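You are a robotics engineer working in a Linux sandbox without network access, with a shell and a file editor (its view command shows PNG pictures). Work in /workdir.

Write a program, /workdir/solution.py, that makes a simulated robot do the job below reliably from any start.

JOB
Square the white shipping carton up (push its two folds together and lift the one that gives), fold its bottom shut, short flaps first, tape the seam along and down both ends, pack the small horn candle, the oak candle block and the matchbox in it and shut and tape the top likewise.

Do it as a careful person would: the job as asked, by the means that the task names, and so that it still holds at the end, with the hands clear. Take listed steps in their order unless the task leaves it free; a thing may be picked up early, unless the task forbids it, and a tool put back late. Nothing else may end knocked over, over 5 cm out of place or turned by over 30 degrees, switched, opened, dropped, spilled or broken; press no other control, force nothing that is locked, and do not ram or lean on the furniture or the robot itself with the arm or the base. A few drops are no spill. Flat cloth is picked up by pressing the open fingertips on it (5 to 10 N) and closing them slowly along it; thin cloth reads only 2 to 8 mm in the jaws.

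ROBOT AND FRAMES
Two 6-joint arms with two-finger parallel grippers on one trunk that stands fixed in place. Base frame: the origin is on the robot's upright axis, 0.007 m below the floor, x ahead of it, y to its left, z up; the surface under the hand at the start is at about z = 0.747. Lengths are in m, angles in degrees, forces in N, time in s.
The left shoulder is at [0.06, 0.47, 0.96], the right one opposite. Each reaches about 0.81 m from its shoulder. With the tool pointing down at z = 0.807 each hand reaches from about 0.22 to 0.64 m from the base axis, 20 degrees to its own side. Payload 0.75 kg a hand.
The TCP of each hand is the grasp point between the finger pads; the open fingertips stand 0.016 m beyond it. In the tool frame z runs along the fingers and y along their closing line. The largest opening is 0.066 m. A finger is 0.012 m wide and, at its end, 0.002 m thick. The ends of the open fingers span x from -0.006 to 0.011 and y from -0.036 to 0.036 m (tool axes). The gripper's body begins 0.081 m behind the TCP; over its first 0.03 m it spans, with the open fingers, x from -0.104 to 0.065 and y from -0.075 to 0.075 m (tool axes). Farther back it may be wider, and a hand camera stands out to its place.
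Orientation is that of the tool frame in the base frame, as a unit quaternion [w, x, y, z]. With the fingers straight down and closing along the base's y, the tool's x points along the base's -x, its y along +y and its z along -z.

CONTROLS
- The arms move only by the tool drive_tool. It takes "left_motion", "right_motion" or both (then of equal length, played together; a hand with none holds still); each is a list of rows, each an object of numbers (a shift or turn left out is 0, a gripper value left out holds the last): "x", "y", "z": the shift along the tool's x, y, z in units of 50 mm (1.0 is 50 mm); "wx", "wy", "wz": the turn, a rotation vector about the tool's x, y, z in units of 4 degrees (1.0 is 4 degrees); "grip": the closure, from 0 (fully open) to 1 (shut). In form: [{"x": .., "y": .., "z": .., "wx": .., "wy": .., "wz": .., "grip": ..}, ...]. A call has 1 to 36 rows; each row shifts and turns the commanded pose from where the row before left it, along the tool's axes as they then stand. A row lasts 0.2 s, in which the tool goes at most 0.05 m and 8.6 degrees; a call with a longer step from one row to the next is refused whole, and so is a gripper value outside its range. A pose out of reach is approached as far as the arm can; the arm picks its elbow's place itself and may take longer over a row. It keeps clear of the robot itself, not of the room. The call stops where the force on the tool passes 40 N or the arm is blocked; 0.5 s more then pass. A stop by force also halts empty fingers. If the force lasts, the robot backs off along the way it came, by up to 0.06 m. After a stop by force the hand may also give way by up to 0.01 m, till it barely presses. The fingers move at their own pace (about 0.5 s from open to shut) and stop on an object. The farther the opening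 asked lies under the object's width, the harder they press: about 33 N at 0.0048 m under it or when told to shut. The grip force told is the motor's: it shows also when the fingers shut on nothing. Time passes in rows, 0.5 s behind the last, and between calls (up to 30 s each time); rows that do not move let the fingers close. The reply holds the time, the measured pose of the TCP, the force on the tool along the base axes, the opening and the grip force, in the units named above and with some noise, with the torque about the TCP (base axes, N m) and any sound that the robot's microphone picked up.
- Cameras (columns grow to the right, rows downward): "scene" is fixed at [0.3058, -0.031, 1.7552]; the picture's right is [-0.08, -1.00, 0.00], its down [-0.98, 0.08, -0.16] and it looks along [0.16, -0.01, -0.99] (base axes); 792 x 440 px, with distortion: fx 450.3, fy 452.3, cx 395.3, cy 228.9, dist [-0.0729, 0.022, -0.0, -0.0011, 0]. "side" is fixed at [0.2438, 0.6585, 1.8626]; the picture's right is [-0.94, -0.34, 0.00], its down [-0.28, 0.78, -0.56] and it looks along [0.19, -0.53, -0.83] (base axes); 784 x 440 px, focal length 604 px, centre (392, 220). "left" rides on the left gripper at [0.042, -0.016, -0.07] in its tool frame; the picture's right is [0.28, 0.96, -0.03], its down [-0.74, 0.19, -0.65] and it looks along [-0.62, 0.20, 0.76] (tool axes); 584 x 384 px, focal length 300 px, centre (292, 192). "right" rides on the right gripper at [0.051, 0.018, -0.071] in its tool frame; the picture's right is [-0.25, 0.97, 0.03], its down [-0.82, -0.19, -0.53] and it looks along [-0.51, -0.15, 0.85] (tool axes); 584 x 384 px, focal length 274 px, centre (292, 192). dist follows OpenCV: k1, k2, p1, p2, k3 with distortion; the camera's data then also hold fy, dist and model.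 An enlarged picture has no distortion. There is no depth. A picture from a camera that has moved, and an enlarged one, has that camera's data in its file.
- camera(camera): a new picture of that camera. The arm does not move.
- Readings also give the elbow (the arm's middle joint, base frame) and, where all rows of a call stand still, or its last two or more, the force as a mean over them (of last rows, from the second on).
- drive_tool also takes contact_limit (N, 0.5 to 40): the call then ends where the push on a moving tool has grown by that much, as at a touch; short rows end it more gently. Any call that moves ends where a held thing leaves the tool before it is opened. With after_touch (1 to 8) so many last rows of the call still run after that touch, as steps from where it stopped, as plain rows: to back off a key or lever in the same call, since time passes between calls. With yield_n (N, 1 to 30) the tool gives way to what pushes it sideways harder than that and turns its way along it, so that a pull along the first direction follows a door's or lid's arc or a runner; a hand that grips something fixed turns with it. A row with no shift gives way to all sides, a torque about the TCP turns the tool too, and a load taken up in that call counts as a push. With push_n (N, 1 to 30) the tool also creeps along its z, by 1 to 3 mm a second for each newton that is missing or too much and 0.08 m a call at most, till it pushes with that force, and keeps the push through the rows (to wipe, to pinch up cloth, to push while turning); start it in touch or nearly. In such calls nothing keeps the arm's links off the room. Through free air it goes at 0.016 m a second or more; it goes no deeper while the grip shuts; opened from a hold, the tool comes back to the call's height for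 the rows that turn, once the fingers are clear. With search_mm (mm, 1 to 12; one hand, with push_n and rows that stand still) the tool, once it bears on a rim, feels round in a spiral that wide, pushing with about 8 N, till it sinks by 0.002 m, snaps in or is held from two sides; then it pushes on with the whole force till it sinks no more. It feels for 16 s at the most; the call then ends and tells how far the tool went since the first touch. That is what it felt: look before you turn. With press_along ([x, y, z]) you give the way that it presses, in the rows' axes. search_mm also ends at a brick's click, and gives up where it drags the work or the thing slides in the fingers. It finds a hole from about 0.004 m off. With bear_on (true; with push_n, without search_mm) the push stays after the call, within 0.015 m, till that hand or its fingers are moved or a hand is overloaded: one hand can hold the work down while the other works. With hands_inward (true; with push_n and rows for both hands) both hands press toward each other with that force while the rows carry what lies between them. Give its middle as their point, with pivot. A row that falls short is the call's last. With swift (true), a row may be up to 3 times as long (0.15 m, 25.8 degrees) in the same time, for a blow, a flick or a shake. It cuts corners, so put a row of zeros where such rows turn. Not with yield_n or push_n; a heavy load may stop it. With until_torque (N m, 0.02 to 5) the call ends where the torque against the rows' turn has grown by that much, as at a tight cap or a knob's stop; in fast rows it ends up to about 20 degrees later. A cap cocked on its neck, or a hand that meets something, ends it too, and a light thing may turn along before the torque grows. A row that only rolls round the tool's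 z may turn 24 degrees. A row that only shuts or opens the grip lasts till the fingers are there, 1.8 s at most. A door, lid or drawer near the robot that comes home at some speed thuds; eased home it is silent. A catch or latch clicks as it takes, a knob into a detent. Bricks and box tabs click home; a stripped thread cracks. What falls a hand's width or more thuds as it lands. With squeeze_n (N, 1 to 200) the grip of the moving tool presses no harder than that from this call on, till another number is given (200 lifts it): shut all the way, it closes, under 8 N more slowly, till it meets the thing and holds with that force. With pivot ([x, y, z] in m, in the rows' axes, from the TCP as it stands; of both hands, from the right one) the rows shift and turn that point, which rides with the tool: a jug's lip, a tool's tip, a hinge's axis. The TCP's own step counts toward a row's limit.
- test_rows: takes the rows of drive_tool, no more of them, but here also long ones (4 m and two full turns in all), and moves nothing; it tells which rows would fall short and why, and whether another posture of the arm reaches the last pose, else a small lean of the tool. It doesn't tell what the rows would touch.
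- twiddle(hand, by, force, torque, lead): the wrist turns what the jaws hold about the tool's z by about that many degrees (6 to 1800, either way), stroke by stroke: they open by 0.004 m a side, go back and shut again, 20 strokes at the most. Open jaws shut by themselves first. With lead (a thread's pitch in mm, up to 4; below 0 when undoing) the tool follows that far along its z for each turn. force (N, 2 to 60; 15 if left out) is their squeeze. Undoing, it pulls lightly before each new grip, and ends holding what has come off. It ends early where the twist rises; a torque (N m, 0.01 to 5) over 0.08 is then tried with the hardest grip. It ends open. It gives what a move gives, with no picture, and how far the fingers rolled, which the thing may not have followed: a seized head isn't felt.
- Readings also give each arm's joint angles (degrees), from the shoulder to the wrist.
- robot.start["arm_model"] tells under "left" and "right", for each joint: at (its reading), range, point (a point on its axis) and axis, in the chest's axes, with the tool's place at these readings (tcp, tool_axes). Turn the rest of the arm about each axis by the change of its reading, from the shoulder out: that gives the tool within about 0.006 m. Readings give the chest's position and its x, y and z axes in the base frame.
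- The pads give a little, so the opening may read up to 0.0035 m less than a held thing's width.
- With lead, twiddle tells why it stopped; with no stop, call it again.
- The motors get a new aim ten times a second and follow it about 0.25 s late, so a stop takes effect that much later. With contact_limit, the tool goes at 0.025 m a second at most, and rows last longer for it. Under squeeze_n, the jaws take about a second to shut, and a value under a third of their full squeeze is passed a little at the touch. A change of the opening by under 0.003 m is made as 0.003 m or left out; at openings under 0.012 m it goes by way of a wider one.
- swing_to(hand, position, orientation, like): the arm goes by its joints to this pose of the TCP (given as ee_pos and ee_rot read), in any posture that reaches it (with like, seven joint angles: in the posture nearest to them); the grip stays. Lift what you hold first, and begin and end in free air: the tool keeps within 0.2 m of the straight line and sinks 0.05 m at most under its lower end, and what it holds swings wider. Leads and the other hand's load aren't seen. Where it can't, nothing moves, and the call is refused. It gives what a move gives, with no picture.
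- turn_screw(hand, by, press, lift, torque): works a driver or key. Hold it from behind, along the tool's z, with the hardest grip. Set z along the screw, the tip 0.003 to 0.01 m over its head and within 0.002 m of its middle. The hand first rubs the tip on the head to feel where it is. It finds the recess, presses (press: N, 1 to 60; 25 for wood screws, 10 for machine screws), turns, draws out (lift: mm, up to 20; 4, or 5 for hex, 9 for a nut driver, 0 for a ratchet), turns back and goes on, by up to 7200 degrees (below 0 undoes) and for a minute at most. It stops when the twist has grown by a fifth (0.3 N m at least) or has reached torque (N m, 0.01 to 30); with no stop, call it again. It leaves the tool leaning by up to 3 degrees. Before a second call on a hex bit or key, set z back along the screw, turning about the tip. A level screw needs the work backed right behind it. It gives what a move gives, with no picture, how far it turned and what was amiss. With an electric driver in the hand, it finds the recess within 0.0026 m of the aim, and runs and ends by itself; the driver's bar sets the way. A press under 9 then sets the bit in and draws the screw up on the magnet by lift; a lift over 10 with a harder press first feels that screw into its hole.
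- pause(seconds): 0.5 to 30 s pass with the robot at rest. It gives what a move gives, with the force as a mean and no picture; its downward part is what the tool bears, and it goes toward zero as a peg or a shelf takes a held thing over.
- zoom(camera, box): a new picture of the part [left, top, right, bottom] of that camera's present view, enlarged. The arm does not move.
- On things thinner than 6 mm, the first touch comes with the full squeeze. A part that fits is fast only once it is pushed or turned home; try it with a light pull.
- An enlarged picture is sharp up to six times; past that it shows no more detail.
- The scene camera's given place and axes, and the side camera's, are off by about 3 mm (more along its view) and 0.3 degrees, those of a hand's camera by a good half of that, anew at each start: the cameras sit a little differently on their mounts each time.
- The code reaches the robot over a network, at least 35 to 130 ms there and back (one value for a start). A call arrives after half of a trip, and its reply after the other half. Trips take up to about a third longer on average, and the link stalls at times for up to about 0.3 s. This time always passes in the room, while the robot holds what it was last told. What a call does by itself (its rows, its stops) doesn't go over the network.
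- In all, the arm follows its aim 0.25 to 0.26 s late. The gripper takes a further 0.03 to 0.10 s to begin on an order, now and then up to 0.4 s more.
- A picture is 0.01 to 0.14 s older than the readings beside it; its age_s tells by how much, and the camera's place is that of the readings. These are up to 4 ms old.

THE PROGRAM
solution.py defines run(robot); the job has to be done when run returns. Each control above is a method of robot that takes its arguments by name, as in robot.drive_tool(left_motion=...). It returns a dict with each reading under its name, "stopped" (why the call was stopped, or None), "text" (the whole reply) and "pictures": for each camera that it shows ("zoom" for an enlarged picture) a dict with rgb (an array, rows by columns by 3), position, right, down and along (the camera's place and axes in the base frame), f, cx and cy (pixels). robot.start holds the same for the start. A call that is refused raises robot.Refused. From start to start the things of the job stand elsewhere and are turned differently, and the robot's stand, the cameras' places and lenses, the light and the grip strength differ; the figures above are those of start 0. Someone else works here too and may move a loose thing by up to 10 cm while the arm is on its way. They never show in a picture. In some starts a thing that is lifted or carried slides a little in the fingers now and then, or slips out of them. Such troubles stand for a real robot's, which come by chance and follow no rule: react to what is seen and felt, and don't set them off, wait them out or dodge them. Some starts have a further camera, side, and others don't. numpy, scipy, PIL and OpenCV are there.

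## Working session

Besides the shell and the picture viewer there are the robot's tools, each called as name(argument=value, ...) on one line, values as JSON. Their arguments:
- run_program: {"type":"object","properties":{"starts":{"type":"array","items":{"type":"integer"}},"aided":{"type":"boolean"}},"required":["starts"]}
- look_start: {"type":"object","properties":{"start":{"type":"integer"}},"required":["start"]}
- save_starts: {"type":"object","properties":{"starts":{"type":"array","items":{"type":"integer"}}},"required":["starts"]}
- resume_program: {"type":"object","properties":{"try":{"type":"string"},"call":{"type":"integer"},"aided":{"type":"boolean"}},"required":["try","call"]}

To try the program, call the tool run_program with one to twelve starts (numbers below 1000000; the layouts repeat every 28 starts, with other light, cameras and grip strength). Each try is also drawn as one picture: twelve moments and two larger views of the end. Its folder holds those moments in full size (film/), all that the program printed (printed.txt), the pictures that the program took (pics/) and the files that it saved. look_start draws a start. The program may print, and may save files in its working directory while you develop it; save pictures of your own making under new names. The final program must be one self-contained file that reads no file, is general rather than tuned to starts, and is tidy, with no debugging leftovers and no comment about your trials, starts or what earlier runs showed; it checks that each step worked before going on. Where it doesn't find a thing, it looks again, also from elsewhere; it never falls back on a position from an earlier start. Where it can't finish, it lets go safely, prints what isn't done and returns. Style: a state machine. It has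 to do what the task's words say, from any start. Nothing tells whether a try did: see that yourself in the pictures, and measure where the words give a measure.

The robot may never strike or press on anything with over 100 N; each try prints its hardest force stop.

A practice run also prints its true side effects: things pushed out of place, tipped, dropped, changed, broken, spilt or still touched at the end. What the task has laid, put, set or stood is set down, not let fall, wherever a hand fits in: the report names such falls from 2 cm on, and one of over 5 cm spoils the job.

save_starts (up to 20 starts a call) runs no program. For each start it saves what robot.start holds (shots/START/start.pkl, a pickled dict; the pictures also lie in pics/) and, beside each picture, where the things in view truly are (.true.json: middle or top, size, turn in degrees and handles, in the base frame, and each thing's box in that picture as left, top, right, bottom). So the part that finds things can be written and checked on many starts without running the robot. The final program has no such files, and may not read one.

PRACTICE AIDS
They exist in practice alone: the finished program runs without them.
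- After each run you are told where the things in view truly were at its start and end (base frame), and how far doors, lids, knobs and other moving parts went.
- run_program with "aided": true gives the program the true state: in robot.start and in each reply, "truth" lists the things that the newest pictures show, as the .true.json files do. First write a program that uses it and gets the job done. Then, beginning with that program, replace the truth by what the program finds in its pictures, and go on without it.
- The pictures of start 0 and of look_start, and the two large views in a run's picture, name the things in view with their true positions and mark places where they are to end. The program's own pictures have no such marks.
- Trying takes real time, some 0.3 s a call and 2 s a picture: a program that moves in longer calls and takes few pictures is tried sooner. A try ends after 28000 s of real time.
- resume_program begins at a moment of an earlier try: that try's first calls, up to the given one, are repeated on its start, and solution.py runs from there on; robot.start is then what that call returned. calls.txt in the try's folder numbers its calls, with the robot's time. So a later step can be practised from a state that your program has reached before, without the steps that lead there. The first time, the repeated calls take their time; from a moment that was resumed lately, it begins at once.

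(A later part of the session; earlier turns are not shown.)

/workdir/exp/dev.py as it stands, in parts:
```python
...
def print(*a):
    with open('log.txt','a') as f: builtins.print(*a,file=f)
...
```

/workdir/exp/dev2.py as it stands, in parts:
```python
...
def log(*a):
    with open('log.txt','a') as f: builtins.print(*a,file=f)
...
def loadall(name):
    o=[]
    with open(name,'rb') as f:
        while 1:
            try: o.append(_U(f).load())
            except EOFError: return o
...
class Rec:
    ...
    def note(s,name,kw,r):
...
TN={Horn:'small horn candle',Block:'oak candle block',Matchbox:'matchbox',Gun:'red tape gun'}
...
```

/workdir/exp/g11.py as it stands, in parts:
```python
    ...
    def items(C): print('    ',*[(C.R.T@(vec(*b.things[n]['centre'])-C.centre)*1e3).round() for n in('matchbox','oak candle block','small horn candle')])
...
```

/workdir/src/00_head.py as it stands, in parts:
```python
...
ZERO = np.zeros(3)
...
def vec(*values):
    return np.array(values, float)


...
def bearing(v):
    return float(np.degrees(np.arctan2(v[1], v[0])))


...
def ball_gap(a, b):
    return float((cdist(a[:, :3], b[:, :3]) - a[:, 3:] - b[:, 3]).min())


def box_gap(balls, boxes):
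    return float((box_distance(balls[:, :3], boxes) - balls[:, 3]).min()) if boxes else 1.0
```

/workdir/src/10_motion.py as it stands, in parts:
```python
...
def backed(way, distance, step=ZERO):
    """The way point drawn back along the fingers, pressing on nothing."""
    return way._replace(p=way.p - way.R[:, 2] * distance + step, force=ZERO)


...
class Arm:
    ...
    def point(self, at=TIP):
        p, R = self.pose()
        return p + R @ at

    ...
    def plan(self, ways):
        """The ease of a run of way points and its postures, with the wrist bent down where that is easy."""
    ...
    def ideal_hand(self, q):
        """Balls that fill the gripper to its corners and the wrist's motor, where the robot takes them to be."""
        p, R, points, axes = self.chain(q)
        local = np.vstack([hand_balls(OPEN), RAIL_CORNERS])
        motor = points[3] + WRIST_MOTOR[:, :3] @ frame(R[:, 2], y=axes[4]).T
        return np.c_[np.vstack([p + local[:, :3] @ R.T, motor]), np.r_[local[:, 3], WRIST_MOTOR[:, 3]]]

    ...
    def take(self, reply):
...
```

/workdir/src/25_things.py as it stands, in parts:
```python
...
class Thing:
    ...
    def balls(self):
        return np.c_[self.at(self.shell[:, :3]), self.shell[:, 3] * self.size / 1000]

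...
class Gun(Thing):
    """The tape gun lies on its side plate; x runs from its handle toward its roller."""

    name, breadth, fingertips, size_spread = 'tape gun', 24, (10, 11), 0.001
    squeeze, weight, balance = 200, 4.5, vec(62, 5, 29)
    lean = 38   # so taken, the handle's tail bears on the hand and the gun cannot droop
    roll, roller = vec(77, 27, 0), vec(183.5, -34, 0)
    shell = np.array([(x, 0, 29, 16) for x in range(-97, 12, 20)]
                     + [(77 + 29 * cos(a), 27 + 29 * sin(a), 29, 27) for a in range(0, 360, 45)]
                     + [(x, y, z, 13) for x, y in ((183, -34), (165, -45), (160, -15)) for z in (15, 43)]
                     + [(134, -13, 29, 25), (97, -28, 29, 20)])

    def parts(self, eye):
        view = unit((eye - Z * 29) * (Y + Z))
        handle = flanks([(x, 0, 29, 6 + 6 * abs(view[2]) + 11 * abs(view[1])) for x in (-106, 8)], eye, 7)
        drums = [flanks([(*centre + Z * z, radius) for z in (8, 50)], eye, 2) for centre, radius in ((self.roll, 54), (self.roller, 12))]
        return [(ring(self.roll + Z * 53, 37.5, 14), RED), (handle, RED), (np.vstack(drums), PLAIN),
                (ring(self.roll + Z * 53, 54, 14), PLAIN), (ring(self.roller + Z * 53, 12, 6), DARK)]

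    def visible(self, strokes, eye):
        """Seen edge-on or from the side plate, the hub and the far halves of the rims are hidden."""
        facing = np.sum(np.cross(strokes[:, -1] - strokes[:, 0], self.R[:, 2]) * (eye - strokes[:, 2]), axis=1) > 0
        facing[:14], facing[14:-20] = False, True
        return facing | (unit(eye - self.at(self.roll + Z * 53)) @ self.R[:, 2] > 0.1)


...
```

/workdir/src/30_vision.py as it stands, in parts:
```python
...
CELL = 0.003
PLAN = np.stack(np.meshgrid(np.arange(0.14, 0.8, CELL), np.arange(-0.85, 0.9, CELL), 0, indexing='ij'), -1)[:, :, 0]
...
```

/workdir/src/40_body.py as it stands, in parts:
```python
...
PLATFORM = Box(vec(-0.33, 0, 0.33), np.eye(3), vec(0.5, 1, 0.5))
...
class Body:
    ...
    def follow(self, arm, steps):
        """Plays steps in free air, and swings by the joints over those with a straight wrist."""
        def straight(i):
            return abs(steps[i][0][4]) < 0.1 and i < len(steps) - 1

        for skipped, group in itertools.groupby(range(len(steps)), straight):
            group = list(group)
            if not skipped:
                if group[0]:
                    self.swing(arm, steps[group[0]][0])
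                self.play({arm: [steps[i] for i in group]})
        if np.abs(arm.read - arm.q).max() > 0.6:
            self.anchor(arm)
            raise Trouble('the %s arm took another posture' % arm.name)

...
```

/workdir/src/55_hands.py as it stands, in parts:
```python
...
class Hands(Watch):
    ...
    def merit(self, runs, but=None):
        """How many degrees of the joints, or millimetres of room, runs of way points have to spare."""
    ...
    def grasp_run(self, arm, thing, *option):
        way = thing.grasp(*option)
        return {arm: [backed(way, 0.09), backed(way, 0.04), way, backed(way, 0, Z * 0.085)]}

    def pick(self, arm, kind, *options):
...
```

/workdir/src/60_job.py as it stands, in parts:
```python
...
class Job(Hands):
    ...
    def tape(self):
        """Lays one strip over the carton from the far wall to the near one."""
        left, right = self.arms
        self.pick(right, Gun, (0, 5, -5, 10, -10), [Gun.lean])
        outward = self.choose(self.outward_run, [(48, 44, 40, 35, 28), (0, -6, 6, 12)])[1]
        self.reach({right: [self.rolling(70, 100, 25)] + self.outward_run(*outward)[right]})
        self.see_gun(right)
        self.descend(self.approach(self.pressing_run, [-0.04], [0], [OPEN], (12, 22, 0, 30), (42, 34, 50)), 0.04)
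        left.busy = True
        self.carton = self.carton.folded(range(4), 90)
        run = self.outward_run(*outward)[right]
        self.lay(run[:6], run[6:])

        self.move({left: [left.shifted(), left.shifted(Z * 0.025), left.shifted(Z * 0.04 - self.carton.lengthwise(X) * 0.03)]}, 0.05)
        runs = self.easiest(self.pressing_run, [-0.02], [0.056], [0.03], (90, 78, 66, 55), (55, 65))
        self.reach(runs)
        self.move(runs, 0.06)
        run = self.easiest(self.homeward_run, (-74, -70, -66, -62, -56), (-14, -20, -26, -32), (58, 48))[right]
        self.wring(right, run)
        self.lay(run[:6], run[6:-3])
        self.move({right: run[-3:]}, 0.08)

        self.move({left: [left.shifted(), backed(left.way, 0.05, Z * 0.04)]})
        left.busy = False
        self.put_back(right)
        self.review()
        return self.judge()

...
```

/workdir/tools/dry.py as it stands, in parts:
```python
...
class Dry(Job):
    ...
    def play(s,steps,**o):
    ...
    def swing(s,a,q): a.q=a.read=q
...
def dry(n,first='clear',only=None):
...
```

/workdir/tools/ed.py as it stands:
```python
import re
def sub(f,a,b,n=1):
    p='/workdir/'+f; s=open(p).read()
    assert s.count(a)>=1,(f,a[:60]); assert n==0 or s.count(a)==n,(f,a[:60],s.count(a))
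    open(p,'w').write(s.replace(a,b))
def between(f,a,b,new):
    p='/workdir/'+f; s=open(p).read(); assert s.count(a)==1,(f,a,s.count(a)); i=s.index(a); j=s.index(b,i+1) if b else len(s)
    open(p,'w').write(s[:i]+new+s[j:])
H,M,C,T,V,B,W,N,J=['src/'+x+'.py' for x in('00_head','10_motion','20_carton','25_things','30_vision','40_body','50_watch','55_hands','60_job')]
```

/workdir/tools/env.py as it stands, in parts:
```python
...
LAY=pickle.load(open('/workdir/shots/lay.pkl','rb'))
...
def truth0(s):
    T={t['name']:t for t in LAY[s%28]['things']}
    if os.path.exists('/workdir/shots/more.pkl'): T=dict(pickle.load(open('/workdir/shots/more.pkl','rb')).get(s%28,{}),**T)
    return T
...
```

View /workdir/v/a.jpg

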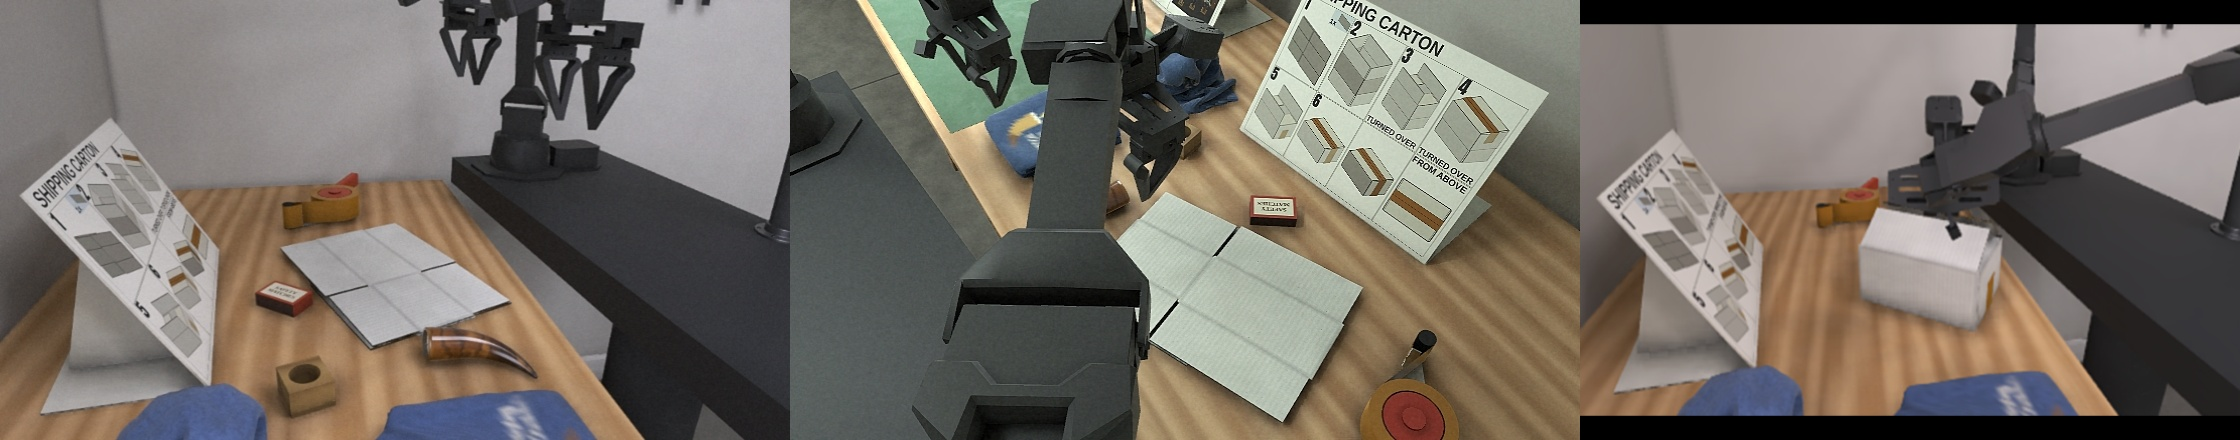

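```bash
cd /workdir && sed -n 338,395p src/30_vision.py; sed -n 74,96p src/25_things.py; cat tools/env.py | cut -c1-220; ls shots | tr '\n' ' '
```

```text
    return best_fit(found)


def plan_tints(views, height, wood, share):
    """How the colour of a level plane differs from the table's, which is seen in the region `wood`.

    Of the views of each spot, that one counts which has this share of them nearer to the table's colour.
    """
    pictures = list(zip(views, plan_pictures(views, height)))
    tints = []
    for view, (colours, shown) in pictures:
        samples = np.vstack([c[(s > 0) & wood] for v, (c, s) in pictures if v.carrier is view.carrier])
        if len(samples) > 200:
            tints.append(np.where(shown[..., None] > 0, colours[..., 1:] - np.median(samples[:, 1:], axis=0), 9))
    tints = np.array(tints)
    order = np.argsort(np.linalg.norm(tints, axis=3), axis=0)
    pick = np.take_along_axis(order, (np.sum(tints[..., 0] < 9, axis=0)[None] * share).astype(int), axis=0)
    return cv2.medianBlur(np.take_along_axis(tints, pick[..., None], axis=0)[0].astype(np.float32), 3)


def outlines(region, smallest):
    """The outlines of those patches of a region that a disc of this radius fits into."""
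    opened = cv2.morphologyEx(region.astype(np.uint8), cv2.MORPH_OPEN, disc(smallest))
    return cv2.findContours(opened, cv2.RETR_EXTERNAL, cv2.CHAIN_APPROX_SIMPLE)[0]


class Ground:
    """Where the table is bare, or will be once the loose things are gone, where it is plain, and where shirts lie."""

    def __init__(self, views, table, flat):
        beside = box_distance(PLAN.reshape(-1, 3) + Z * table, flat.boxes).reshape(PLAN.shape[:2])
        wood = (beside > 0.015) & (beside < 0.085)
        tint = plan_tints(views, table, wood, 0.34)
        self.plain = (cv2.morphologyEx(tint, cv2.MORPH_GRADIENT, disc(0.075)).max(axis=2) < 0.3) & (tint[..., 0] < 9)
        self.bare, cloth = np.zeros((2, *wood.shape), np.uint8)
        patches = outlines((np.linalg.norm(tint, axis=2) < 0.3) | (beside < 0.008), 0.006)
        cv2.drawContours(self.bare, [max(patches, key=cv2.contourArea)], 0, 1, cv2.FILLED)
        blue = plan_tints(views, table + 0.04, wood, 0.5) @ [0.3, -1]
        for patch in outlines(blue > 0.75 * np.percentile(blue, 99), 0.006):
            if cv2.contourArea(patch) * CELL ** 2 > 0.004:
                cv2.fillConvexPoly(cloth, cv2.convexHull(patch), 1)
        self.bare[cloth > 0] = 0
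        heaps = PLAN[::5, ::5][cv2.erode(cloth, disc(0.006))[::5, ::5] > 0] + Z * (table + 0.025)
        self.heaps = np.c_[heaps, np.full(len(heaps), 0.02)]
        self.room = None
        self.add([])

    def add(self, things):
        """Counts the places of these loose things as bare."""
        for thing in things:
            for ball in thing.balls:
                cv2.circle(self.bare, cells(ball[:3]).astype(int).tolist(), int((ball[3] + 0.012) / CELL), 1, cv2.FILLED)
        inside, outside = (cv2.distanceTransform(part, cv2.DIST_L2, 5) for part in (self.bare, 1 - self.bare))
        self.room = (inside - outside) * CELL

    def margin(self, points):
        """How far the points lie inside the bare part."""
        return sample(self.room, cells(points)[None], -0.1)[0]
    def visible(self, strokes, eye):
        return np.ones(len(strokes), bool)

    def grasp(self, turned, lean, roll=0):
        """The way point at which the open jaws stand round it."""
        askew = min((wrap(turned - square, 180) for square in self.turns), key=abs)
        toward, along = (heading(bearing(self.R[:, 0]) + turned - off) for off in (0, askew))
        opening = min(OPEN, self.width + 0.026)
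        ahead, height = (vec(*self.fingertips) - [self.shy * max(0, abs(askew) - 8), 0]) / 1000
        return placed(self.centre + along * ahead + Z * (height + abs(sin(roll)) * (opening / 2 - 0.01)),
                      turn(toward, roll) @ leaning(toward, lean), opening)

    def carried(self, p, R):
        """From a frame with this origin and these axes into the base frame."""
        return type(self)(p + R @ self.centre, R @ self.R, self.size)

    def gripped(self, p, R):
        return self.carried(-p @ R, R.T)

    def nudged(self, x):
        """Shifted by x[:3], turned by x[3] and grown by x[4]."""
        return type(self)(self.centre + x[:3], turn(Z, x[3]) @ self.R, self.size + x[4])

import builtins,glob,pickle,sys,time,os,json
for _f in sorted(glob.glob('/workdir/src/*.py')): exec(compile(open(_f).read(),_f,'exec'))
np.set_printoptions(precision=4,suppress=True,linewidth=200)
def draw(v,shapes,scale=1,tag='',crop=None):
    im=cv2.resize(np.ascontiguousarray(v.rgb[...,::-1]),None,fx=scale,fy=scale,interpolation=cv2.INTER_CUBIC); v.place()
    for c in cv2.findContours(cv2.resize((v.free<.5).astype(np.uint8),im.shape[1::-1]),0,2)[0]: cv2.polylines(im,[c],1,(255,0,255),1)
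    for s,col in zip(shapes,[(0,255,0),(0,255,255),(255,255,0),(0,0,255),(255,0,0)]*3):
        st=s.outline(v.eye); ok=s.visible(st,v.eye)
        for p in v.project(st[ok])[:,::2].reshape(-1,2): cv2.circle(im,tuple(((p+.5)*scale-.5).round().astype(int).tolist()),0 if scale<1.4 else 1,col,-1)
    if crop:
        c=(v.project(shapes[0].centre)+.5)*scale; im=cv2.getRectSubPix(im,(crop,crop),tuple(np.clip(c,0,3000).tolist()))
    cv2.putText(im,tag,(2,12),0,.45,(0,255,255)); return im
def mont(ims,cols,size=None,out='/workdir/v/a.jpg'):
    size=size or ims[0].shape[1::-1]; ims=[cv2.resize(i,size,interpolation=cv2.INTER_AREA) for i in ims]; ims+=[ims[0]*0]*(-len(ims)%cols)
    cv2.imwrite(out,np.vstack([np.hstack(ims[i:i+cols]) for i in range(0,len(ims),cols)]),[1,93])
exec(compile(open('/workdir/exp/dev2.py').read(),'/workdir/exp/dev2.py','exec')); log=print
LAY=pickle.load(open('/workdir/shots/lay.pkl','rb'))
def start(s): return type('R',(),dict(start=pickle.load(open(f'/workdir/shots/{s}/start.pkl','rb'))))
def rect(v,O,e1,e2,r1,r2,res,dots=True):
    g1,g2=np.meshgrid(np.arange(r1[0],r1[1],res),np.arange(r2[0],r2[1],res)); v.place()
    im=np.ascontiguousarray(sample(v.rgb,v.project(O+g1[...,None]*e1+g2[...,None]*e2))[...,::-1])
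    for a in range(int(np.ceil(r1[0]*100)),int(r1[1]*100)+1):
        for b in range(int(np.ceil(r2[0]*100)),int(r2[1]*100)+1):
            if dots: cv2.circle(im,(round((a/100-r1[0])/res),round((b/100-r2[0])/res)),3 if a==b==0 else 1 if a%5==b%5==0 else 0,(255,255,0),-1)
    return im
def survey(s,run='044'): return loadall(glob.glob(f'/workdir/runs/{run}_start{s}/survey.pkl')[0])[0]
def truth0(s):
    T={t['name']:t for t in LAY[s%28]['things']}
    if os.path.exists('/workdir/shots/more.pkl'): T=dict(pickle.load(open('/workdir/shots/more.pkl','rb')).get(s%28,{}),**T)
    return T
SURV=[('044',s) for s in (2,5,12,13,14,17,19,26)]+[('045',s) for s in (40,41,42,33)]
def offset(b,s): return level(b.carton.centre-LAY[s%28]['flat'][0]-.185*LAY[s%28]['flat'][1])
class Dev(Job): pass
def replay_survey(run):
    f=f'/workdir/runs/{run}/survey2.pkl'
    if not os.path.exists(f):
        j=loadall(sorted(glob.glob(f'/workdir/runs/{run}/state_*'),key=lambda f:int(f.split('state_')[1].split('_')[0]))[0])[0][0]
        L=loadall(f'/workdir/runs/{run}/rec.pkl'); n=int([l for l in open(f'/workdir/runs/{run}/log.txt') if ' flat ' in l][0].split()[0])
        car=dict(j.stands,left=j.left,right=j.right); j.survey=[]
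        for name,k,r in L[:n+1]:
            if 'left_ee_pos' in r:
                for a in j.arms: a.take(r)
            if name in('start','camera'): j.survey+=[View(p,car[c],j.arms) for c,p in unpack(r)['pictures'].items() if name=='start' or c==k['camera']]
        dump(j,f)
    return loadall(f)[0]
```

```bash
cd /workdir && cat > /tmp/t.py <<'E'
exec(open('/workdir/tools/dry.py').read().split("if __name__")[0])
print([t['name'] for t in LAY[13]['things']])
for n in range(28):
    j=Dry(n); T=truth0(n); g=j.things[Gun]; a=j.right; o=[]
    for turned in (0,10,-10):
        run=j.grasp_run(a,g,turned,38)[a]; e,Q=a.plan(run)
        o.append(f"{j.merit({a:run},Gun):.0f}:"+' '.join(f'{(a.balls(q,w.opening)[:,1]-a.balls(q,w.opening)[:,3]).min()*1e3:.0f}' for q,w in zip(Q,run)))
    lf=[v for k,v in T.items() if 'leaflet' in k or 'sheet' in k]
    print(n,(g.centre[:2]*1e3).round(),round(bearing(g.R[:,0])),TN[Gun] in T,' | '.join(o),[np.round(v['centre'][:2],2) for v in lf])
E
python3 /tmp/t.py
```

```text
['white shipping carton', 'small horn candle', 'white shipping carton inside', 'oak candle block', 'matchbox', 'white shipping carton back bottom flap', 'white shipping carton back wall', 'white shipping carton front bottom flap', 'white shipping carton left wall', 'white shipping carton left bottom flap', 'folded blue t-shirt', 'white shipping carton back top flap', 'white shipping carton left top flap', 'folded blue t-shirt', 'white shipping carton front top flap', 'red tape gun']
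0 [ 456. -452.] 0 False -18:-530 -530 -530 -530 | -9:-549 -544 -540 -540 | 1:-511 -516 -521 -521 []
1 [ 439. -421.] -16 True 7:-505 -503 -502 -506 | 2:-507 -505 -504 -507 | 7:-503 -501 -500 -504 []
2 [ 461. -310.] -8 True 14:-498 -496 -494 -499 | 7:-501 -498 -496 -501 | 20:-496 -494 -492 -498 []
3 [ 512. -511.] -22 True 6:-549 -560 -570 -570 | -13:-570 -576 -581 -581 | 12:-528 -544 -557 -557 []
4 [ 379. -554.] -23 True -1:-590 -602 -612 -612 | -5:-611 -618 -623 -623 | 7:-569 -586 -599 -599 []
5 [ 376. -569.] -36 True 7:-579 -597 -612 -612 | -0:-601 -614 -625 -625 | 15:-562 -584 -602 -602 []
6 [ 403. -590.] 55 True 27:-774 -748 -728 -728 | 26:-790 -762 -740 -740 | 27:-753 -731 -714 -714 []
7 [ 375. -441.] -21 True 13:-507 -503 -502 -507 | 6:-509 -507 -512 -512 | 19:-504 -501 -500 -506 []
8 [ 381. -402.] -10 False 11:-506 -502 -500 -506 | 3:-508 -504 -502 -507 | 18:-503 -499 -498 -505 []
9 [ 388. -442.] -27 True 18:-504 -502 -501 -506 | 10:-506 -504 -507 -507 | 9:-502 -500 -499 -505 []
10 [ 461. -528.] 17 True 12:-634 -625 -618 -618 | 18:-649 -635 -624 -624 | 3:-616 -613 -610 -610 []
11 [ 484. -446.] 7 True -22:-537 -533 -530 -530 | 2:-554 -545 -538 -538 | -13:-517 -519 -520 -520 []
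12 [ 397. -565.] 44 True 22:-727 -706 -689 -689 | 23:-748 -723 -703 -703 | 18:-702 -685 -671 -671 []
13 [ 468. -583.] 59 True 28:-773 -747 -725 -725 | 25:-787 -758 -735 -735 | 31:-754 -731 -712 -712 []
14 [ 418. -506.] 49 True 22:-678 -655 -636 -636 | 24:-697 -671 -650 -650 | 18:-655 -636 -620 -620 [array([ 0.74, -0.16])]
15 [ 468. -583.] 44 True 30:-745 -724 -707 -707 | 28:-766 -741 -721 -721 | 25:-720 -703 -689 -689 []
16 [ 438. -446.] 24 True 8:-562 -549 -539 -539 | 17:-585 -568 -554 -554 | -1:-546 -539 -533 -533 []
17 [ 421. -423.] -7 True 3:-507 -505 -504 -507 | -4:-509 -507 -506 -508 | 8:-505 -502 -502 -506 [array([ 0.82, -0.17])]
18 [ 455. -445.] 52 True 24:-623 -598 -579 -579 | 30:-640 -613 -591 -591 | 20:-601 -580 -564 -564 []
19 [ 474. -520.] 11 True 6:-617 -611 -607 -607 | 14:-634 -623 -614 -614 | -3:-598 -597 -597 -597 []
20 [ 326. -418.] -37 True 18:-501 -497 -495 -505 | 12:-504 -498 -496 -506 | 24:-499 -496 -494 -503 []
21 [ 545. -472.] 19 False 6:-581 -572 -564 -564 | 13:-598 -583 -571 -571 | -22:-564 -560 -556 -556 []
22 [ 293. -319.] -30 False 1:-497 -492 -489 -501 | -5:-500 -494 -490 -503 | 11:-495 -491 -488 -499 []
23 [ 608. -452.] 21 False 6:-564 -553 -544 -544 | 15:-583 -567 -555 -555 | -2:-547 -541 -537 -537 []
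24 [ 557. -549.] 46 True 24:-715 -693 -675 -675 | 21:-735 -710 -689 -689 | 25:-691 -673 -658 -658 []
25 [ 525. -438.] 10 False -13:-535 -529 -525 -525 | 5:-551 -541 -532 -532 | -5:-515 -515 -515 -515 []
26 [ 428. -476.] -6 True -3:-543 -546 -549 -549 | -3:-563 -560 -559 -559 | 4:-523 -532 -538 -538 [array([ 0.78, -0.19])]
27 [ 339. -634.] 32 True 19:-767 -750 -737 -737 | 21:-792 -772 -755 -755 | 16:-746 -734 -725 -725 []
```

```bash
cd /workdir && cat > /tmp/t.py <<'E'
exec(open('/workdir/tools/env.py').read())
ims=[]
for r in sorted(glob.glob('/workdir/runs/0[56][82]_*')):
    fs=sorted(glob.glob(r+'/state_*'),key=lambda f:int(f.split('state_')[1].split('_')[0]))
    if not fs: continue
    try: j=loadall(fs[0])[0][0]; G=j.ground
    except Exception as e: continue
    n=int(r.split('start')[1]); ys=PLAN[0,:,1]; g=j.things[Gun]
    ends=[ys[np.flatnonzero(G.bare[int((x-.14)/CELL)])[0]] if G.bare[int((x-.14)/CELL)].any() else 0 for x in (.3,.35,.4,.45,.5,.55,.6,.65)]
    print(n,n%28,(np.array(ends)*1e3).round().astype(int),'gun',(g.centre[:2]*1e3).round(),round(bearing(g.R[:,0])),'gun min y',round(1e3*(g.balls[:,1]-g.balls[:,3]).min()))
E
python3 /tmp/t.py
```

```text
140 0 [-247 -631 -673 -670 -664 -658 -652 -655] gun [ 496. -406.] -36 gun min y -555
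141 1 [-664 -667 -667 -670 -670 -673 -673 -673] gun [ 440. -419.] -16 gun min y -522
146 6 [-748 -751 -757 -760 -766 -769 -772 -778] gun [ 401. -587.] 54 gun min y -681
147 7 [-670 -676 -682 -682 -676 -688 -784 -694] gun [ 375. -439.] -22 gun min y -557
148 8 [-604 -604 -601 -604 -601 -598 -598 -598] gun [ 436. -430.] 53 gun min y -524
149 9 [-685 -688 -688 -694 -697 -703 -712 -709] gun [ 391. -439.] -27 gun min y -567
178 10 [-730 -730 -724 -718 -712 -724 -745 -700] gun [ 463. -526.] 17 gun min y -571
179 11 [-646 -646 -643 -643 -640 -640 -640 -640] gun [ 487. -445.] 7 gun min y -482
180 12 [-757 -754 -757 -757 -757 -760 -766 -769] gun [ 406. -564.] 44 gun min y -646
181 13 [-721 -727 -727 -742 -742 -751 -751 -757] gun [ 463. -581.] 58 gun min y -680
183 15 [-751 -754 -754 -757 -754 -757 -757 -757] gun [ 467. -580.] 43 gun min y -663
195 27 [-814 -820 -829 -835 -841 -847 -850 -850] gun [ 338. -630.] 32 gun min y -697
```

```bash
cd /workdir && sed -n 28,46p src/25_things.py; grep -n -B3 -A8 "swing refused" runs/062_start179/log.txt runs/062_start195/log.txt | cut -c1-260 | cut -d/ -f2- | sed 's/062_start//; s/log.txt//' | head -70
```

```text
class Thing:
    """A loose thing. Its measures are in mm, from the spot on the table under its grasp."""

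    name = ''
    symmetry = 360    # the turn after which it looks the same
    shell = None      # balls (x, y, z, radius) that fill it
    breadth = 0       # between the jaws
    fingertips = 0, 0 # how far ahead of its spot and how high they take it
    turns = (0,)      # the ways round in which a hand can take it
    play = (10,)      # by how many degrees the open jaws may stand askew
    shy = 0           # by how many mm for each such degree they then stay back
    squeeze, weight, balance = 12, 0.5, ZERO
    size_spread = 0.06
    look_alikes = (0, 0), (0, -7), (0, 7)   # shifts along x and turns that a fit may mistake
    sure = 0.58       # the support with which it counts as seen

    def __init__(self, centre, R, size=1.0):
        self.centre, self.R, self.size = centre, R, size

179/-64-  ! 720 heard: snap
179/-65-721 t1191   probe w 0.0241 [[10, -7, 10], [11, 5, -3]] d[11 -7  0] r[   0    0 -179] c-0 f[0 0 0 0]
179/-66-723 t1193   probe w 0.0241 [[9, -6, 10], [11, 6, -4]] d[11 -7  0] r[   0    0 -179] c-0 f[0 0 0 0]
179/:67:725 t1203   swing refused
179/-68-727 t1208 TROUBLE the right arm took another posture ['put_back', 'put', 'reach', 'travel', 'sweep', 'follow']
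179/-69-727 t1208 recover
179/-70-744 t1237  see [414 -92 792] y-39 th88 [90 90 90 90 90 90 90 90] 0.65/153 d[-1  0  0] r[   0    1 -180] c0 f[0 0 0 0]
179/-71-744 t1237 tape
179/-72-767 t1270  gun seen [ 5 -1  1] roller [ 4 -5 -1] [[-6, 0, -1], [-5, 0, -1]]
179/-73-776 t1280   probe w 0.0218 [[-6, 1, -2], [-4, -2, -1]] d[ 3 -3  0] r[  0   0 180] c-0 f[0 0 0 0]
179/-74-  ! 777 heard: rip
179/-75-  ! 785 heard: rip, rip
--
195/-1-0 t0 take_stock
195/-2-58 t81 flat [ 489 -277  751] y-104 th2 [0 0 0 0 0 0 0 0] off [-3  2  0] table 0.7447 ['scene', 'side']
195/-3-58 t81 clear
195/:4:74 t123   swing refused
195/-5-  ! 75 left hand out of reach, approached as far as the arm can: row 1 (row 1: the arm can't take that pose from this posture; short by 0.025 m and 4.0 degrees)
195/-6-77 t126 TROUBLE a pose was out of reach ['park', 'put', 'reach', 'travel', 'sweep', 'follow', 'play', 'play']
195/-7-77 t126 recover
195/-8-92 t150  see [ 489 -277  751] y-104 th2 [0 0 0 0 0 0 0 0] 0.82/251 d[ 0 -1 -1] r[0 0 0] c-0 f[1 0 0 0]
195/-9-92 t150 clear
195/-10-110 t180 clear
195/-11-128 t211 clear
195/-12-148 t235   refind Matchbox [585   1 744] 132 [-1.1  1.2 -1.5] y0.2 k1.006
```

```bash
cd /workdir && cat > /tmp/e.py <<'E'
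exec(open('/workdir/tools/ed.py').read())
sub(T,"    squeeze, weight, balance = 12, 0.5, ZERO\n","    standoff = 0.09, ZERO   # how far back along the fingers, and how much higher, the hand sets out\n    squeeze, weight, balance = 12, 0.5, ZERO\n")
sub(T,"    roll, roller = vec(77","    standoff = 0.04, Z * 0.04   # a wall may stand behind the handle\n    roll, roller = vec(77")
sub(N,"return {arm: [backed(way, 0.09), backed(way, 0.04), way,","return {arm: [backed(way, *thing.standoff), backed(way, 0.04), way,")
sub(J,"        self.pick(right, Gun, (0, 5, -5, 10, -10), [Gun.lean])\n","        from_wall = max(0, bearing(self.things[Gun].R[:, 0]) - 42)\n        self.pick(right, Gun, sorted((0, 5, -5, 10, -10), key=lambda turned: abs(turned + from_wall)), [Gun.lean])\n")
E
python3 /tmp/e.py; grep -n "swing_to" runs/062_start179/calls.txt | sed -n 1,40p | cut -c1-60 | tr '\n' ';' | cut -c1-600; echo; grep -E "^ *(725|724|726)\b" runs/062_start179/calls.txt | cut -c1-500; grep -E "^ *(74)\b" runs/062_start195/calls.txt | cut -c1-500; grep -E "^ *(433)\b" runs/062_start178/calls.txt | cut -c1-500; sed -n '/class Rec/,/^def /p' exp/dev2.py | cut -c1-200; sed -n 1,25p src/10_motion.py; sed -n 70,156p src/10_motion.py
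```

```text
1:1 0.8 s swing_to;2:2 1.6 s swing_to;75:75 123.4 s swing_to;102:102 162.5 s swing_to;308:308 518.7 s swing_to;310:310 524.1 s swing_to;347:347 578.2 s swing_to;369:369 611.4 s swing_to;385:385 640.4 s swing_to;414:414 698.5 s swing_to;423:423 715.0 s swing_to;440:440 741.0 s swing_to;450:450 757.2 s swing_to;463:463 777.5 s swing_to;496:496 824.8 s swing_to;517:517 846.0 s swing_to;615:615 1020.8 s swing_to;630:630 1042.0 s swing_to;705:705 1167.3 s swing_to;727:727 1207.9 s swing_to;728:728 1208.9 s swing_to;729:729 1209.7 s swing_to;733:733 1216.2 s swing_to;989:989 1604.6 s swing_to;1020:1

724 1201.2 s drive_tool
725 1203.4 s drive_tool
726 1207.1 s drive_tool
74 122.7 s drive_tool
433 734.8 s drive_tool
class Rec:
    """records every call; keeps the newest truth"""
    def __init__(s,robot):
        s.robot=robot; s.start=robot.start; s.Refused=robot.Refused; s.truth={}; s.clock=0; s.n=0; s.note('start',{},robot.start)
    def note(s,name,kw,r):
        s.clock=r.get('clock',s.clock)
        for t in r.get('truth') or []: s.truth[t['name'].replace('white shipping carton','').strip() or 'c']=dict(t,at=s.n)
        if name in('drive_tool','swing_to'): s.moved=s.n
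        if r.get('stopped') and 'contact_limit' not in kw: log('STOPPED',s.n,s.clock,r['stopped'][:130])
        ex=[l for l in r['text'].split('\n') if l.strip() and not l.startswith(('left_','right_','chest','clock','stop','taken')) and 'joints allow' not in l and 'cx and cy' not in l]
        if ex and name!='start': log('  !',s.n,' | '.join(ex)[:200])
        if not isinstance(s.robot,Replay):
            dump((name,{k:v for k,v in kw.items() if 'motion' not in k},dict(r,pictures={n:dict(p,rgb=cv2.imencode('.png',np.asarray(p['rgb']),[16,1])[1]) for n,p in (r.get('pictures') or {}).items()}
    def __getattr__(s,name):
        if name=='moved': return 0
        if name.startswith('__'): raise AttributeError(name)
        def call(**kw):
            r=getattr(s.robot,name)(**kw); s.n+=1; s.note(name,kw,r); return r
        return call
class Replay:
    replay=True
    class Refused(Exception): pass
    def __init__(s,folder,at=1): s.L=loadall(folder+'/rec.pkl'); s.start=unpack(s.L[0][2]); s.i=at
    def __getattr__(s,name):
        def call(**kw):
            n,_,r=s.L[s.i]; assert n==name,(s.i,n,name); s.i+=1; return unpack(r)
        return call
WN=['front','right','back','left']
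def truecarton(rec,guess):

# ---------------------------------------------------------------- the arms

UPPER_ARM, FOREARM, HAND_LENGTH, ELBOW_CRANK = 0.3059, 0.3, 0.1997, np.radians(11.25)
TRUNK_LEAN = 0.5
JOINT_LIMITS = np.radians([[-170, 170], [-100, 67], [22, 174], [-170, 170], [-101, 122], [-171, 171]])
EASY_RANGE = np.radians([[-165, 165], [-95, 64], [38, 170], [-165, 165], [-98, 119], [-166, 166]])
STIFFNESS = vec(82, 230, 280, 60, 120, 33)                     # N m per radian
SAG = np.radians([0, 0.15, 0.19, 0.8, 0.45, 1.0])              # per N m of the arm's weight
DEAD_BAND = np.radians([0.23, 0.03, 0.24, 0.12, 0.07, 0.26])   # what friction holds back
LOAD_BAND = np.radians([0, 0.092, 0.05, 0.04, 0.04, 0.1])      # and per N m on the joint
OPEN = 0.066
TIP = vec(0.004, 0, 0.016)
# How far the joints' zeros, the shoulder's place and lean and the hand camera's place may be off.
ARM_ERRORS = np.r_[np.radians([0.8, 0.8, 0.8, 3, 1.2, 2.5]), [0.003] * 3, np.radians([0.3, 0.3]), [0.002] * 3]
# Which of an arm's balls belong together.
FINGER_PARTS = [slice(14, 24), slice(24, 34)]
ARM_PARTS = [slice(0, 7), slice(7, 14), slice(34, 48), slice(48, 53), slice(53, 58)]
RAIL_CORNERS = np.array(list(itertools.product((-0.025, 0.017), (-0.075, 0.075), (-0.098, -0.072), [0.002])))
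WRIST_MOTOR = np.array([(-0.025, y, 0.013, 0.033) for y in (-0.018, 0.018)])

# A pose of the TCP, with the jaws' opening and the force to press with at the point `at`.
Way = namedtuple('Way', 'p R opening force at', defaults=(None, ZERO, TIP))


class Arm:
    """Kinematics of one arm, as its motors read it and as the cameras find it."""

    def __init__(self, name):
        self.name = name
        self.sign = -1 if name == 'left' else 1
        self.shoulder = vec(0.06, -0.47 * self.sign, 0.96)
        self.error = np.zeros(len(ARM_ERRORS))
        self.bias = np.zeros(6)
        self.direction = np.zeros(6)
        self.grip = None    # the thing that it carries, in the tool frame
        self.busy = False   # it must stay where it is
        self.read = self.q = self.command = self.way = None
        self.width = self.squeeze = 0.0
        self.force = self.torque = ZERO

    @property
    def error(self):
        return self._error

    @error.setter
    def error(self, values):
        self._error = values
        self.offsets, self.shift, lean, self.eye_error = np.split(values, [6, 9, 11])
        self.lean = exp_rot(np.r_[lean, 0]) @ turn(Y, TRUNK_LEAN)

    def chain(self, q):
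        """TCP, tool axes, joint points and joint axes of the ideal arm."""
        s = self.sign
        base = rot_z(s * q[0])
        elbow = self.shoulder + base @ rot_y(q[1] + ELBOW_CRANK)[:, 2] * UPPER_ARM
        fore = base @ rot_y(q[1] + q[2])
        wrist = elbow + fore[:, 2] * FOREARM
        rolled = fore @ rot_z(s * q[3])
        R = rolled @ rot_y(q[4]) @ rot_z(s * q[5])
        points = np.array([self.shoulder, self.shoulder, elbow, wrist, wrist, wrist])
        axes = np.array([Z * s, base[:, 1], base[:, 1], fore[:, 2] * s, rolled[:, 1], R[:, 2] * s])
        return wrist + R[:, 2] * HAND_LENGTH, R, points, axes

    def true_pose(self, q):
        p, R = self.chain(q + self.offsets)[:2]
        return self.shoulder + self.shift + self.lean @ (p - self.shoulder), self.lean @ R

    def pose(self):
        return self.true_pose(self.read)

    def point(self, at=TIP):
        p, R = self.pose()
        return p + R @ at

    def postures(self, way):
        """The joint readings that give a true pose: with the wrist bent down, and with it bent up."""
        s = self.sign
        R = self.lean.T @ way.R
        w = self.lean.T @ (way.p - self.shoulder - self.shift) - R[:, 2] * HAND_LENGTH
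        d = norm(w)
        if not 0.1 < d < UPPER_ARM + FOREARM:
            return []
        waist = np.arctan2(w[1], w[0])
        lift = (np.arctan2(np.hypot(w[0], w[1]), w[2]) - ELBOW_CRANK
                - np.arccos((UPPER_ARM ** 2 + d * d - FOREARM ** 2) / (2 * UPPER_ARM * d)))
        bend = np.pi + ELBOW_CRANK - np.arccos(
            (UPPER_ARM ** 2 + FOREARM ** 2 - d * d) / (2 * UPPER_ARM * FOREARM))
        M = (rot_z(waist) @ rot_y(lift + bend)).T @ R
        pitch = np.arccos(np.clip(M[2, 2], -1, 1))
        both = [vec(s * waist, lift, bend, s * np.arctan2(k * M[1, 2], k * M[0, 2]), k * pitch,
                    s * np.arctan2(k * M[2, 1], -k * M[2, 0])) - self.offsets for k in (1, -1)]
        return [q for q in both if np.all(q > JOINT_LIMITS[:, 0]) and np.all(q < JOINT_LIMITS[:, 1])]

    def solve(self, way, near):
        return min(self.postures(way), key=lambda q: abs(q[3] - near[3]), default=None)

    def plan(self, ways):
        """The ease of a run of way points and its postures, with the wrist bent down where that is easy."""
        plans = [(-90, [])]
        for q in self.postures(ways[0]):
            path = [q]
            for way in ways[1:]:
                q = self.solve(way, q)
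                if q is None:
                    break
                path.append(q)
            else:
                whirl = np.degrees(np.abs(np.diff(path, axis=0)[:, 3::2]).max(initial=0))
                plans.append((min(*map(ease, path), 65 - whirl), path))
        return max(plans, key=lambda plan: min(plan[0], 6))
```

```bash
cd /workdir && python3 - <<'E'
import re
s=open('exp/dev2.py').read()
s=s.replace("            r=getattr(s.robot,name)(**kw); s.n+=1; s.note(name,kw,r); return r\n","            try: r=getattr(s.robot,name)(**kw)\n            except s.Refused as e: log('  REFUSED',name,str(e)[:260],np.round(kw.get('like',[])).tolist()); raise\n            s.n+=1; s.note(name,kw,r); return r\n")
open('exp/dev2.py','w').write(s)
E
cat > /tmp/t.py <<'E'
exec(open('/workdir/tools/env.py').read())
for run,k,rng in (('062_start179',1,range(723,729)),('062_start195',0,range(72,77)),('062_start178',1,range(431,436))):
    L=loadall(f'/workdir/runs/{run}/rec.pkl')
    arms=[a for a,_,_ in loadall(f'/workdir/runs/{run}/guns.pkl')[0][0][0].postures]; arm=arms[k]
    for i in rng:
        for a in arms: a.take(L[i][2])
        print(run[-3:],i,L[i][0],np.degrees(arm.read).round(),(arm.point()*1e3).round(),'other',(arms[1-k].point()*1e3).round(),'gap',round(1e3*ball_gap(*[a.balls(a.read) for a in arms])),'plat',round(1e3*box_gap(arm.ideal_hand(arm.read),[PLATFORM])))
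E
python3 /tmp/t.py; grep -c "swing refused" runs/05[1-9]*/log.txt runs/06*/log.txt | grep -v ":0"
```

```text
runs/053_start139/log.txt:1
runs/062_start178/log.txt:1
runs/062_start179/log.txt:1
runs/062_start195/log.txt:1
  File "/tmp/t.py", line 6, in <module>
    for a in arms: a.take(L[i][2])
                   ~~~~~~^^^^^^^^^
  File "/workdir/src/10_motion.py", line 199, in take
    self.read = np.radians(np.delete(reply[self.name + '_joint angles'], 2))
                                     ~~~~~^^^^^^^^^^^^^^^^^^^^^^^^^^^^^
KeyError: 'left_joint angles'
```

```bash
cd /workdir && sed -i "s/    for i in rng:/    for i in rng:\n        if 'left_ee_pos' not in L[i][2]: continue/" /tmp/t.py && python3 /tmp/t.py; sed -n 175,217p src/10_motion.py
```

```text
179 724 drive_tool [ 39.  -1. 124.  57. -19. -14.] [ 479. -195. 1021.] other [443.   3. 921.] gap 165 plat 255
179 725 drive_tool [ 21.  -0. 132.  17.  -7.   9.] [ 489. -303.  939.] other [443.   3. 921.] gap 244 plat 231
179 726 drive_tool [ -4.  12. 129. -92. -15.  76.] [ 496. -439.  840.] other [443.   3. 921.] gap 345 plat 214
179 727 swing_to [ -4.  12. 129. -92. -15.  75.] [ 496. -439.  840.] other [443.   3. 921.] gap 344 plat 214
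179 728 swing_to [ -4.  12. 129. -92. -15.  75.] [ 496. -439.  840.] other [444.   2. 922.] gap 344 plat 214
195 72 drive_tool [ 68.  52.  69. -30.  50.  80.] [353. -26. 753.] other [ 526. -409.  918.] gap 292 plat 82
195 73 drive_tool [ 68.  43.  67. -27.  59.  75.] [352. -24. 836.] other [ 526. -409.  918.] gap 288 plat 106
195 74 drive_tool [  2.  11. 109. -21.   7.  24.] [603. 470. 954.] other [ 526. -409.  918.] gap 693 plat 331
195 75 drive_tool [ -1.  11. 111.   4.   4.  -4.] [601. 479. 949.] other [ 526. -409.  918.] gap 704 plat 322
195 76 swing_to [ -1.  11. 111.   4.   4.  -4.] [601. 479. 948.] other [ 526. -409.  918.] gap 704 plat 321
178 431 drive_tool [ 47. -10.  98. 165. -39.  43.] [ 419. -148. 1165.] other [322.  39. 927.] gap 79 plat 317
178 432 drive_tool [ 47. -10.  98. 165. -39.  43.] [ 419. -148. 1165.] other [317.  69. 982.] gap 117 plat 317
178 433 drive_tool [ 19.  -7. 123. 118.  -7. -42.] [ 526. -343. 1030.] other [317.  69. 982.] gap 356 plat 283
178 434 drive_tool [ 15.  -7. 129. 113.  -0. -62.] [ 513. -366.  994.] other [317.  69. 982.] gap 387 plat 261
178 435 swing_to [ 15.  -7. 129. 112.  -0. -62.] [ 512. -367.  994.] other [317.  69. 983.] gap 387 plat 260
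    def give(self, q, force, at):
        """How far the soft joints lag behind their command under weight and force."""
        p, R, points, axes = self.chain(q)

        def torque(point, f):
            return np.sum(axes * np.cross(point - points, f), axis=1)

        elbow, wrist = points[2], points[3]
        weight = (torque(self.shoulder * 0.35 + elbow * 0.65, -7.85 * Z) * vec(1, 1, 0, 0, 0, 0)
                  + torque(elbow * 0.4 + wrist * 0.6, -6.87 * Z) * vec(1, 1, 1, 0, 0, 0)
                  + torque(wrist + R @ vec(-0.01, 0, 0.085), -7.85 * Z))
        outer = torque(p + R @ at, -force)
        if self.grip is not None:
            outer += torque(p + R @ self.grip.at(self.grip.balance), -Z * self.grip.weight)
        friction = (DEAD_BAND + LOAD_BAND * np.abs(weight + outer)) * self.direction
        return SAG * weight + outer / STIFFNESS - friction

    def aim(self, q, force, at):
        """The pose to command so that the joints come to rest at q."""
        self.direction = np.clip(self.direction + (q - self.q) / np.radians(0.12), -1, 1)
        self.q = q
        return self.chain(q - self.give(q, force, at) - self.bias)[:2]

    def take(self, reply):
        self.read = np.radians(np.delete(reply[self.name + '_joint angles'], 2))
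        w, x, y, z = reply[self.name + '_ee_rot']
        self.read_pose = vec(*reply[self.name + '_ee_pos']), Rotation.from_quat([x, y, z, w]).as_matrix()
        p, R, points, axes = self.chain(self.read)
        jacobian = np.cross(axes, p - points).T
        self.read = self.read + jacobian.T @ np.linalg.solve(
            jacobian @ jacobian.T + 0.01 * np.eye(3), self.read_pose[0] - p)
        self.width = reply[self.name + '_width']
        self.squeeze = reply[self.name + '_gripper_force']
        self.force = vec(*reply[self.name + '_ft_force'])
        self.torque = vec(*reply[self.name + '_ft_torque'])

    def stand(self):
        """Plan on from where the arm really is."""
        self.q = self.read
        self.way = Way(*self.pose())

    def shifted(self, step=ZERO, opening=None, force=ZERO):
        return Way(self.way.p + step, self.way.R, opening, force, self.way.at)
```

```bash
cd /workdir && cat > /tmp/e.py <<'E'
exec(open('/workdir/tools/ed.py').read())
sub(B,"""                if group[0]:
                    self.swing(arm, steps[group[0]][0])
                self.play({arm: [steps[i] for i in group]})
""","""                first = group[0] and next((i for i in group[:5] if self.swing(arm, steps[i][0])), group[0])
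                self.play({arm: steps[first:group[-1] + 1]})
""")
E
python3 /tmp/e.py; grep -v "  find\| gun seen\|probe\|close\|heard" runs/062_start195/log.txt | sed -n '/turn_over/,$p' | cut -c1-220 | head -40
```

```text
482 t811 turn_over
496 t833 TROUBLE the flap is not in the jaws ['pinch']
496 t833 recover
511 t852  see [ 408 -118  872] y-43 th87 [90 90 90 90  3  0 -1  0] 0.61/229 d[ 0 -1 -1] r[0 0 0] c0 f[0 0 0 0]
511 t852 turn_over
548 t925  see [439 -38 798] y-22 th87 [90 90 90 90  6  0 -2  2] 0.73/153 d[ 1 -1  0] r[0 0 0] c0 f[2 1 0 1]
548 t925 flare
571 t958  see [438 -38 798] y-22 th87 [ 90  90  90  90 -22   0 -22   1] 0.74/173 d[1 0 0] r[0 0 0] c0 f[0 1 0 1]
571 t958 flare
594 t996  see [386 -58 798] y-90 th87 [ 90  90  90  90 -22   0 -22   1] 0.70/164 d[ 0 -1  0] r[0 0 0] c-0 f[1 0 0 1]
618 t1030  see [384 -58 798] y-89 th87 [ 90  90  90  90 -22 -22 -22 -22] 0.69/166 d[0 0 0] r[0 0 0] c-0 f[1 0 0 0]
618 t1030 flare
618 t1030 pack
637 t1054  see [384 -58 798] y-89 th87 [ 90  90  90  90 -22 -22 -22 -22] 0.70/90 d[ 0 -1  0] r[0 0 0] c-0 f[3 0 0 1]
644 t1076 pack
665 t1096  see [384 -58 798] y-89 th87 [ 90  90  90  90 -22 -22 -22 -22] 0.68/101 d[ 0 -1 -1] r[0 0 0] c0 f[3 0 0 1]
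673 t1119 pack
677 t1126   unseen Matchbox
681 t1130   refind Matchbox [555 646 748] 133 [4.  1.7 2.8] y-0.2 k1.003
701 t1154  see [383 -57 798] y-89 th87 [ 90  90  90  90 -22 -22 -22 -22] 0.73/86 d[ 0 -2 -1] r[0 0 0] c0 f[4 0 0 1]
701 t1154 TROUBLE the work is out of reach ['reach']
701 t1154 recover
715 t1175  see [383 -57 798] y-89 th87 [ 90  90  90  90 -22 -22 -22 -22] 0.70/167 d[ 0 -1  0] r[0 0 0] c0 f[1 0 0 0]
715 t1175 flare
715 t1175 pack
733 t1199  see [383 -57 798] y-89 th87 [ 90  90  90  90 -22 -22 -22 -22] 0.72/80 d[ 0 -1  0] r[0 0 0] c0 f[3 0 0 1]
738 t1218 pack
745 t1223  see [383 -57 798] y-89 th87 [ 90  90  90  90 -22 -22 -22 -22] 0.70/164 d[ 0 -1  0] r[0 0 0] c0 f[1 0 0 0]
745 t1223 fold_short
764 t1271  see [383 -58 798] y-89 th87 [ 90  90  90  90 -22  90 -22  90] 0.63/233 d[ 0 -1 -1] r[0 0 0] c0 f[0 0 0 0]
764 t1271 fold_long
788 t1311  see [405 -85 798] y-41 th87 [ 90  90  90  90 -22  90 -21  90] 0.70/244 d[ 0 -1 -1] r[0 0 0] c-0 f[ 2  0 -1 -1]
807 t1357  see [405 -85 798] y-40 th87 [90 90 90 90 53 90 53 90] 0.51/221 d[1 0 0] r[0 0 0] c-0 f[ 0  1  1 -1]
807 t1357 tape
895 t1492  see [405 -86 798] y-41 th87 [90 90 90 90 90 90 90 90] 0.55/164 d[ 1 -2 -1] r[0 0 0] c-0 f[0 0 0 0]
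898 t1498  TAPED
898 t1498 finish
900 t1506 END
```

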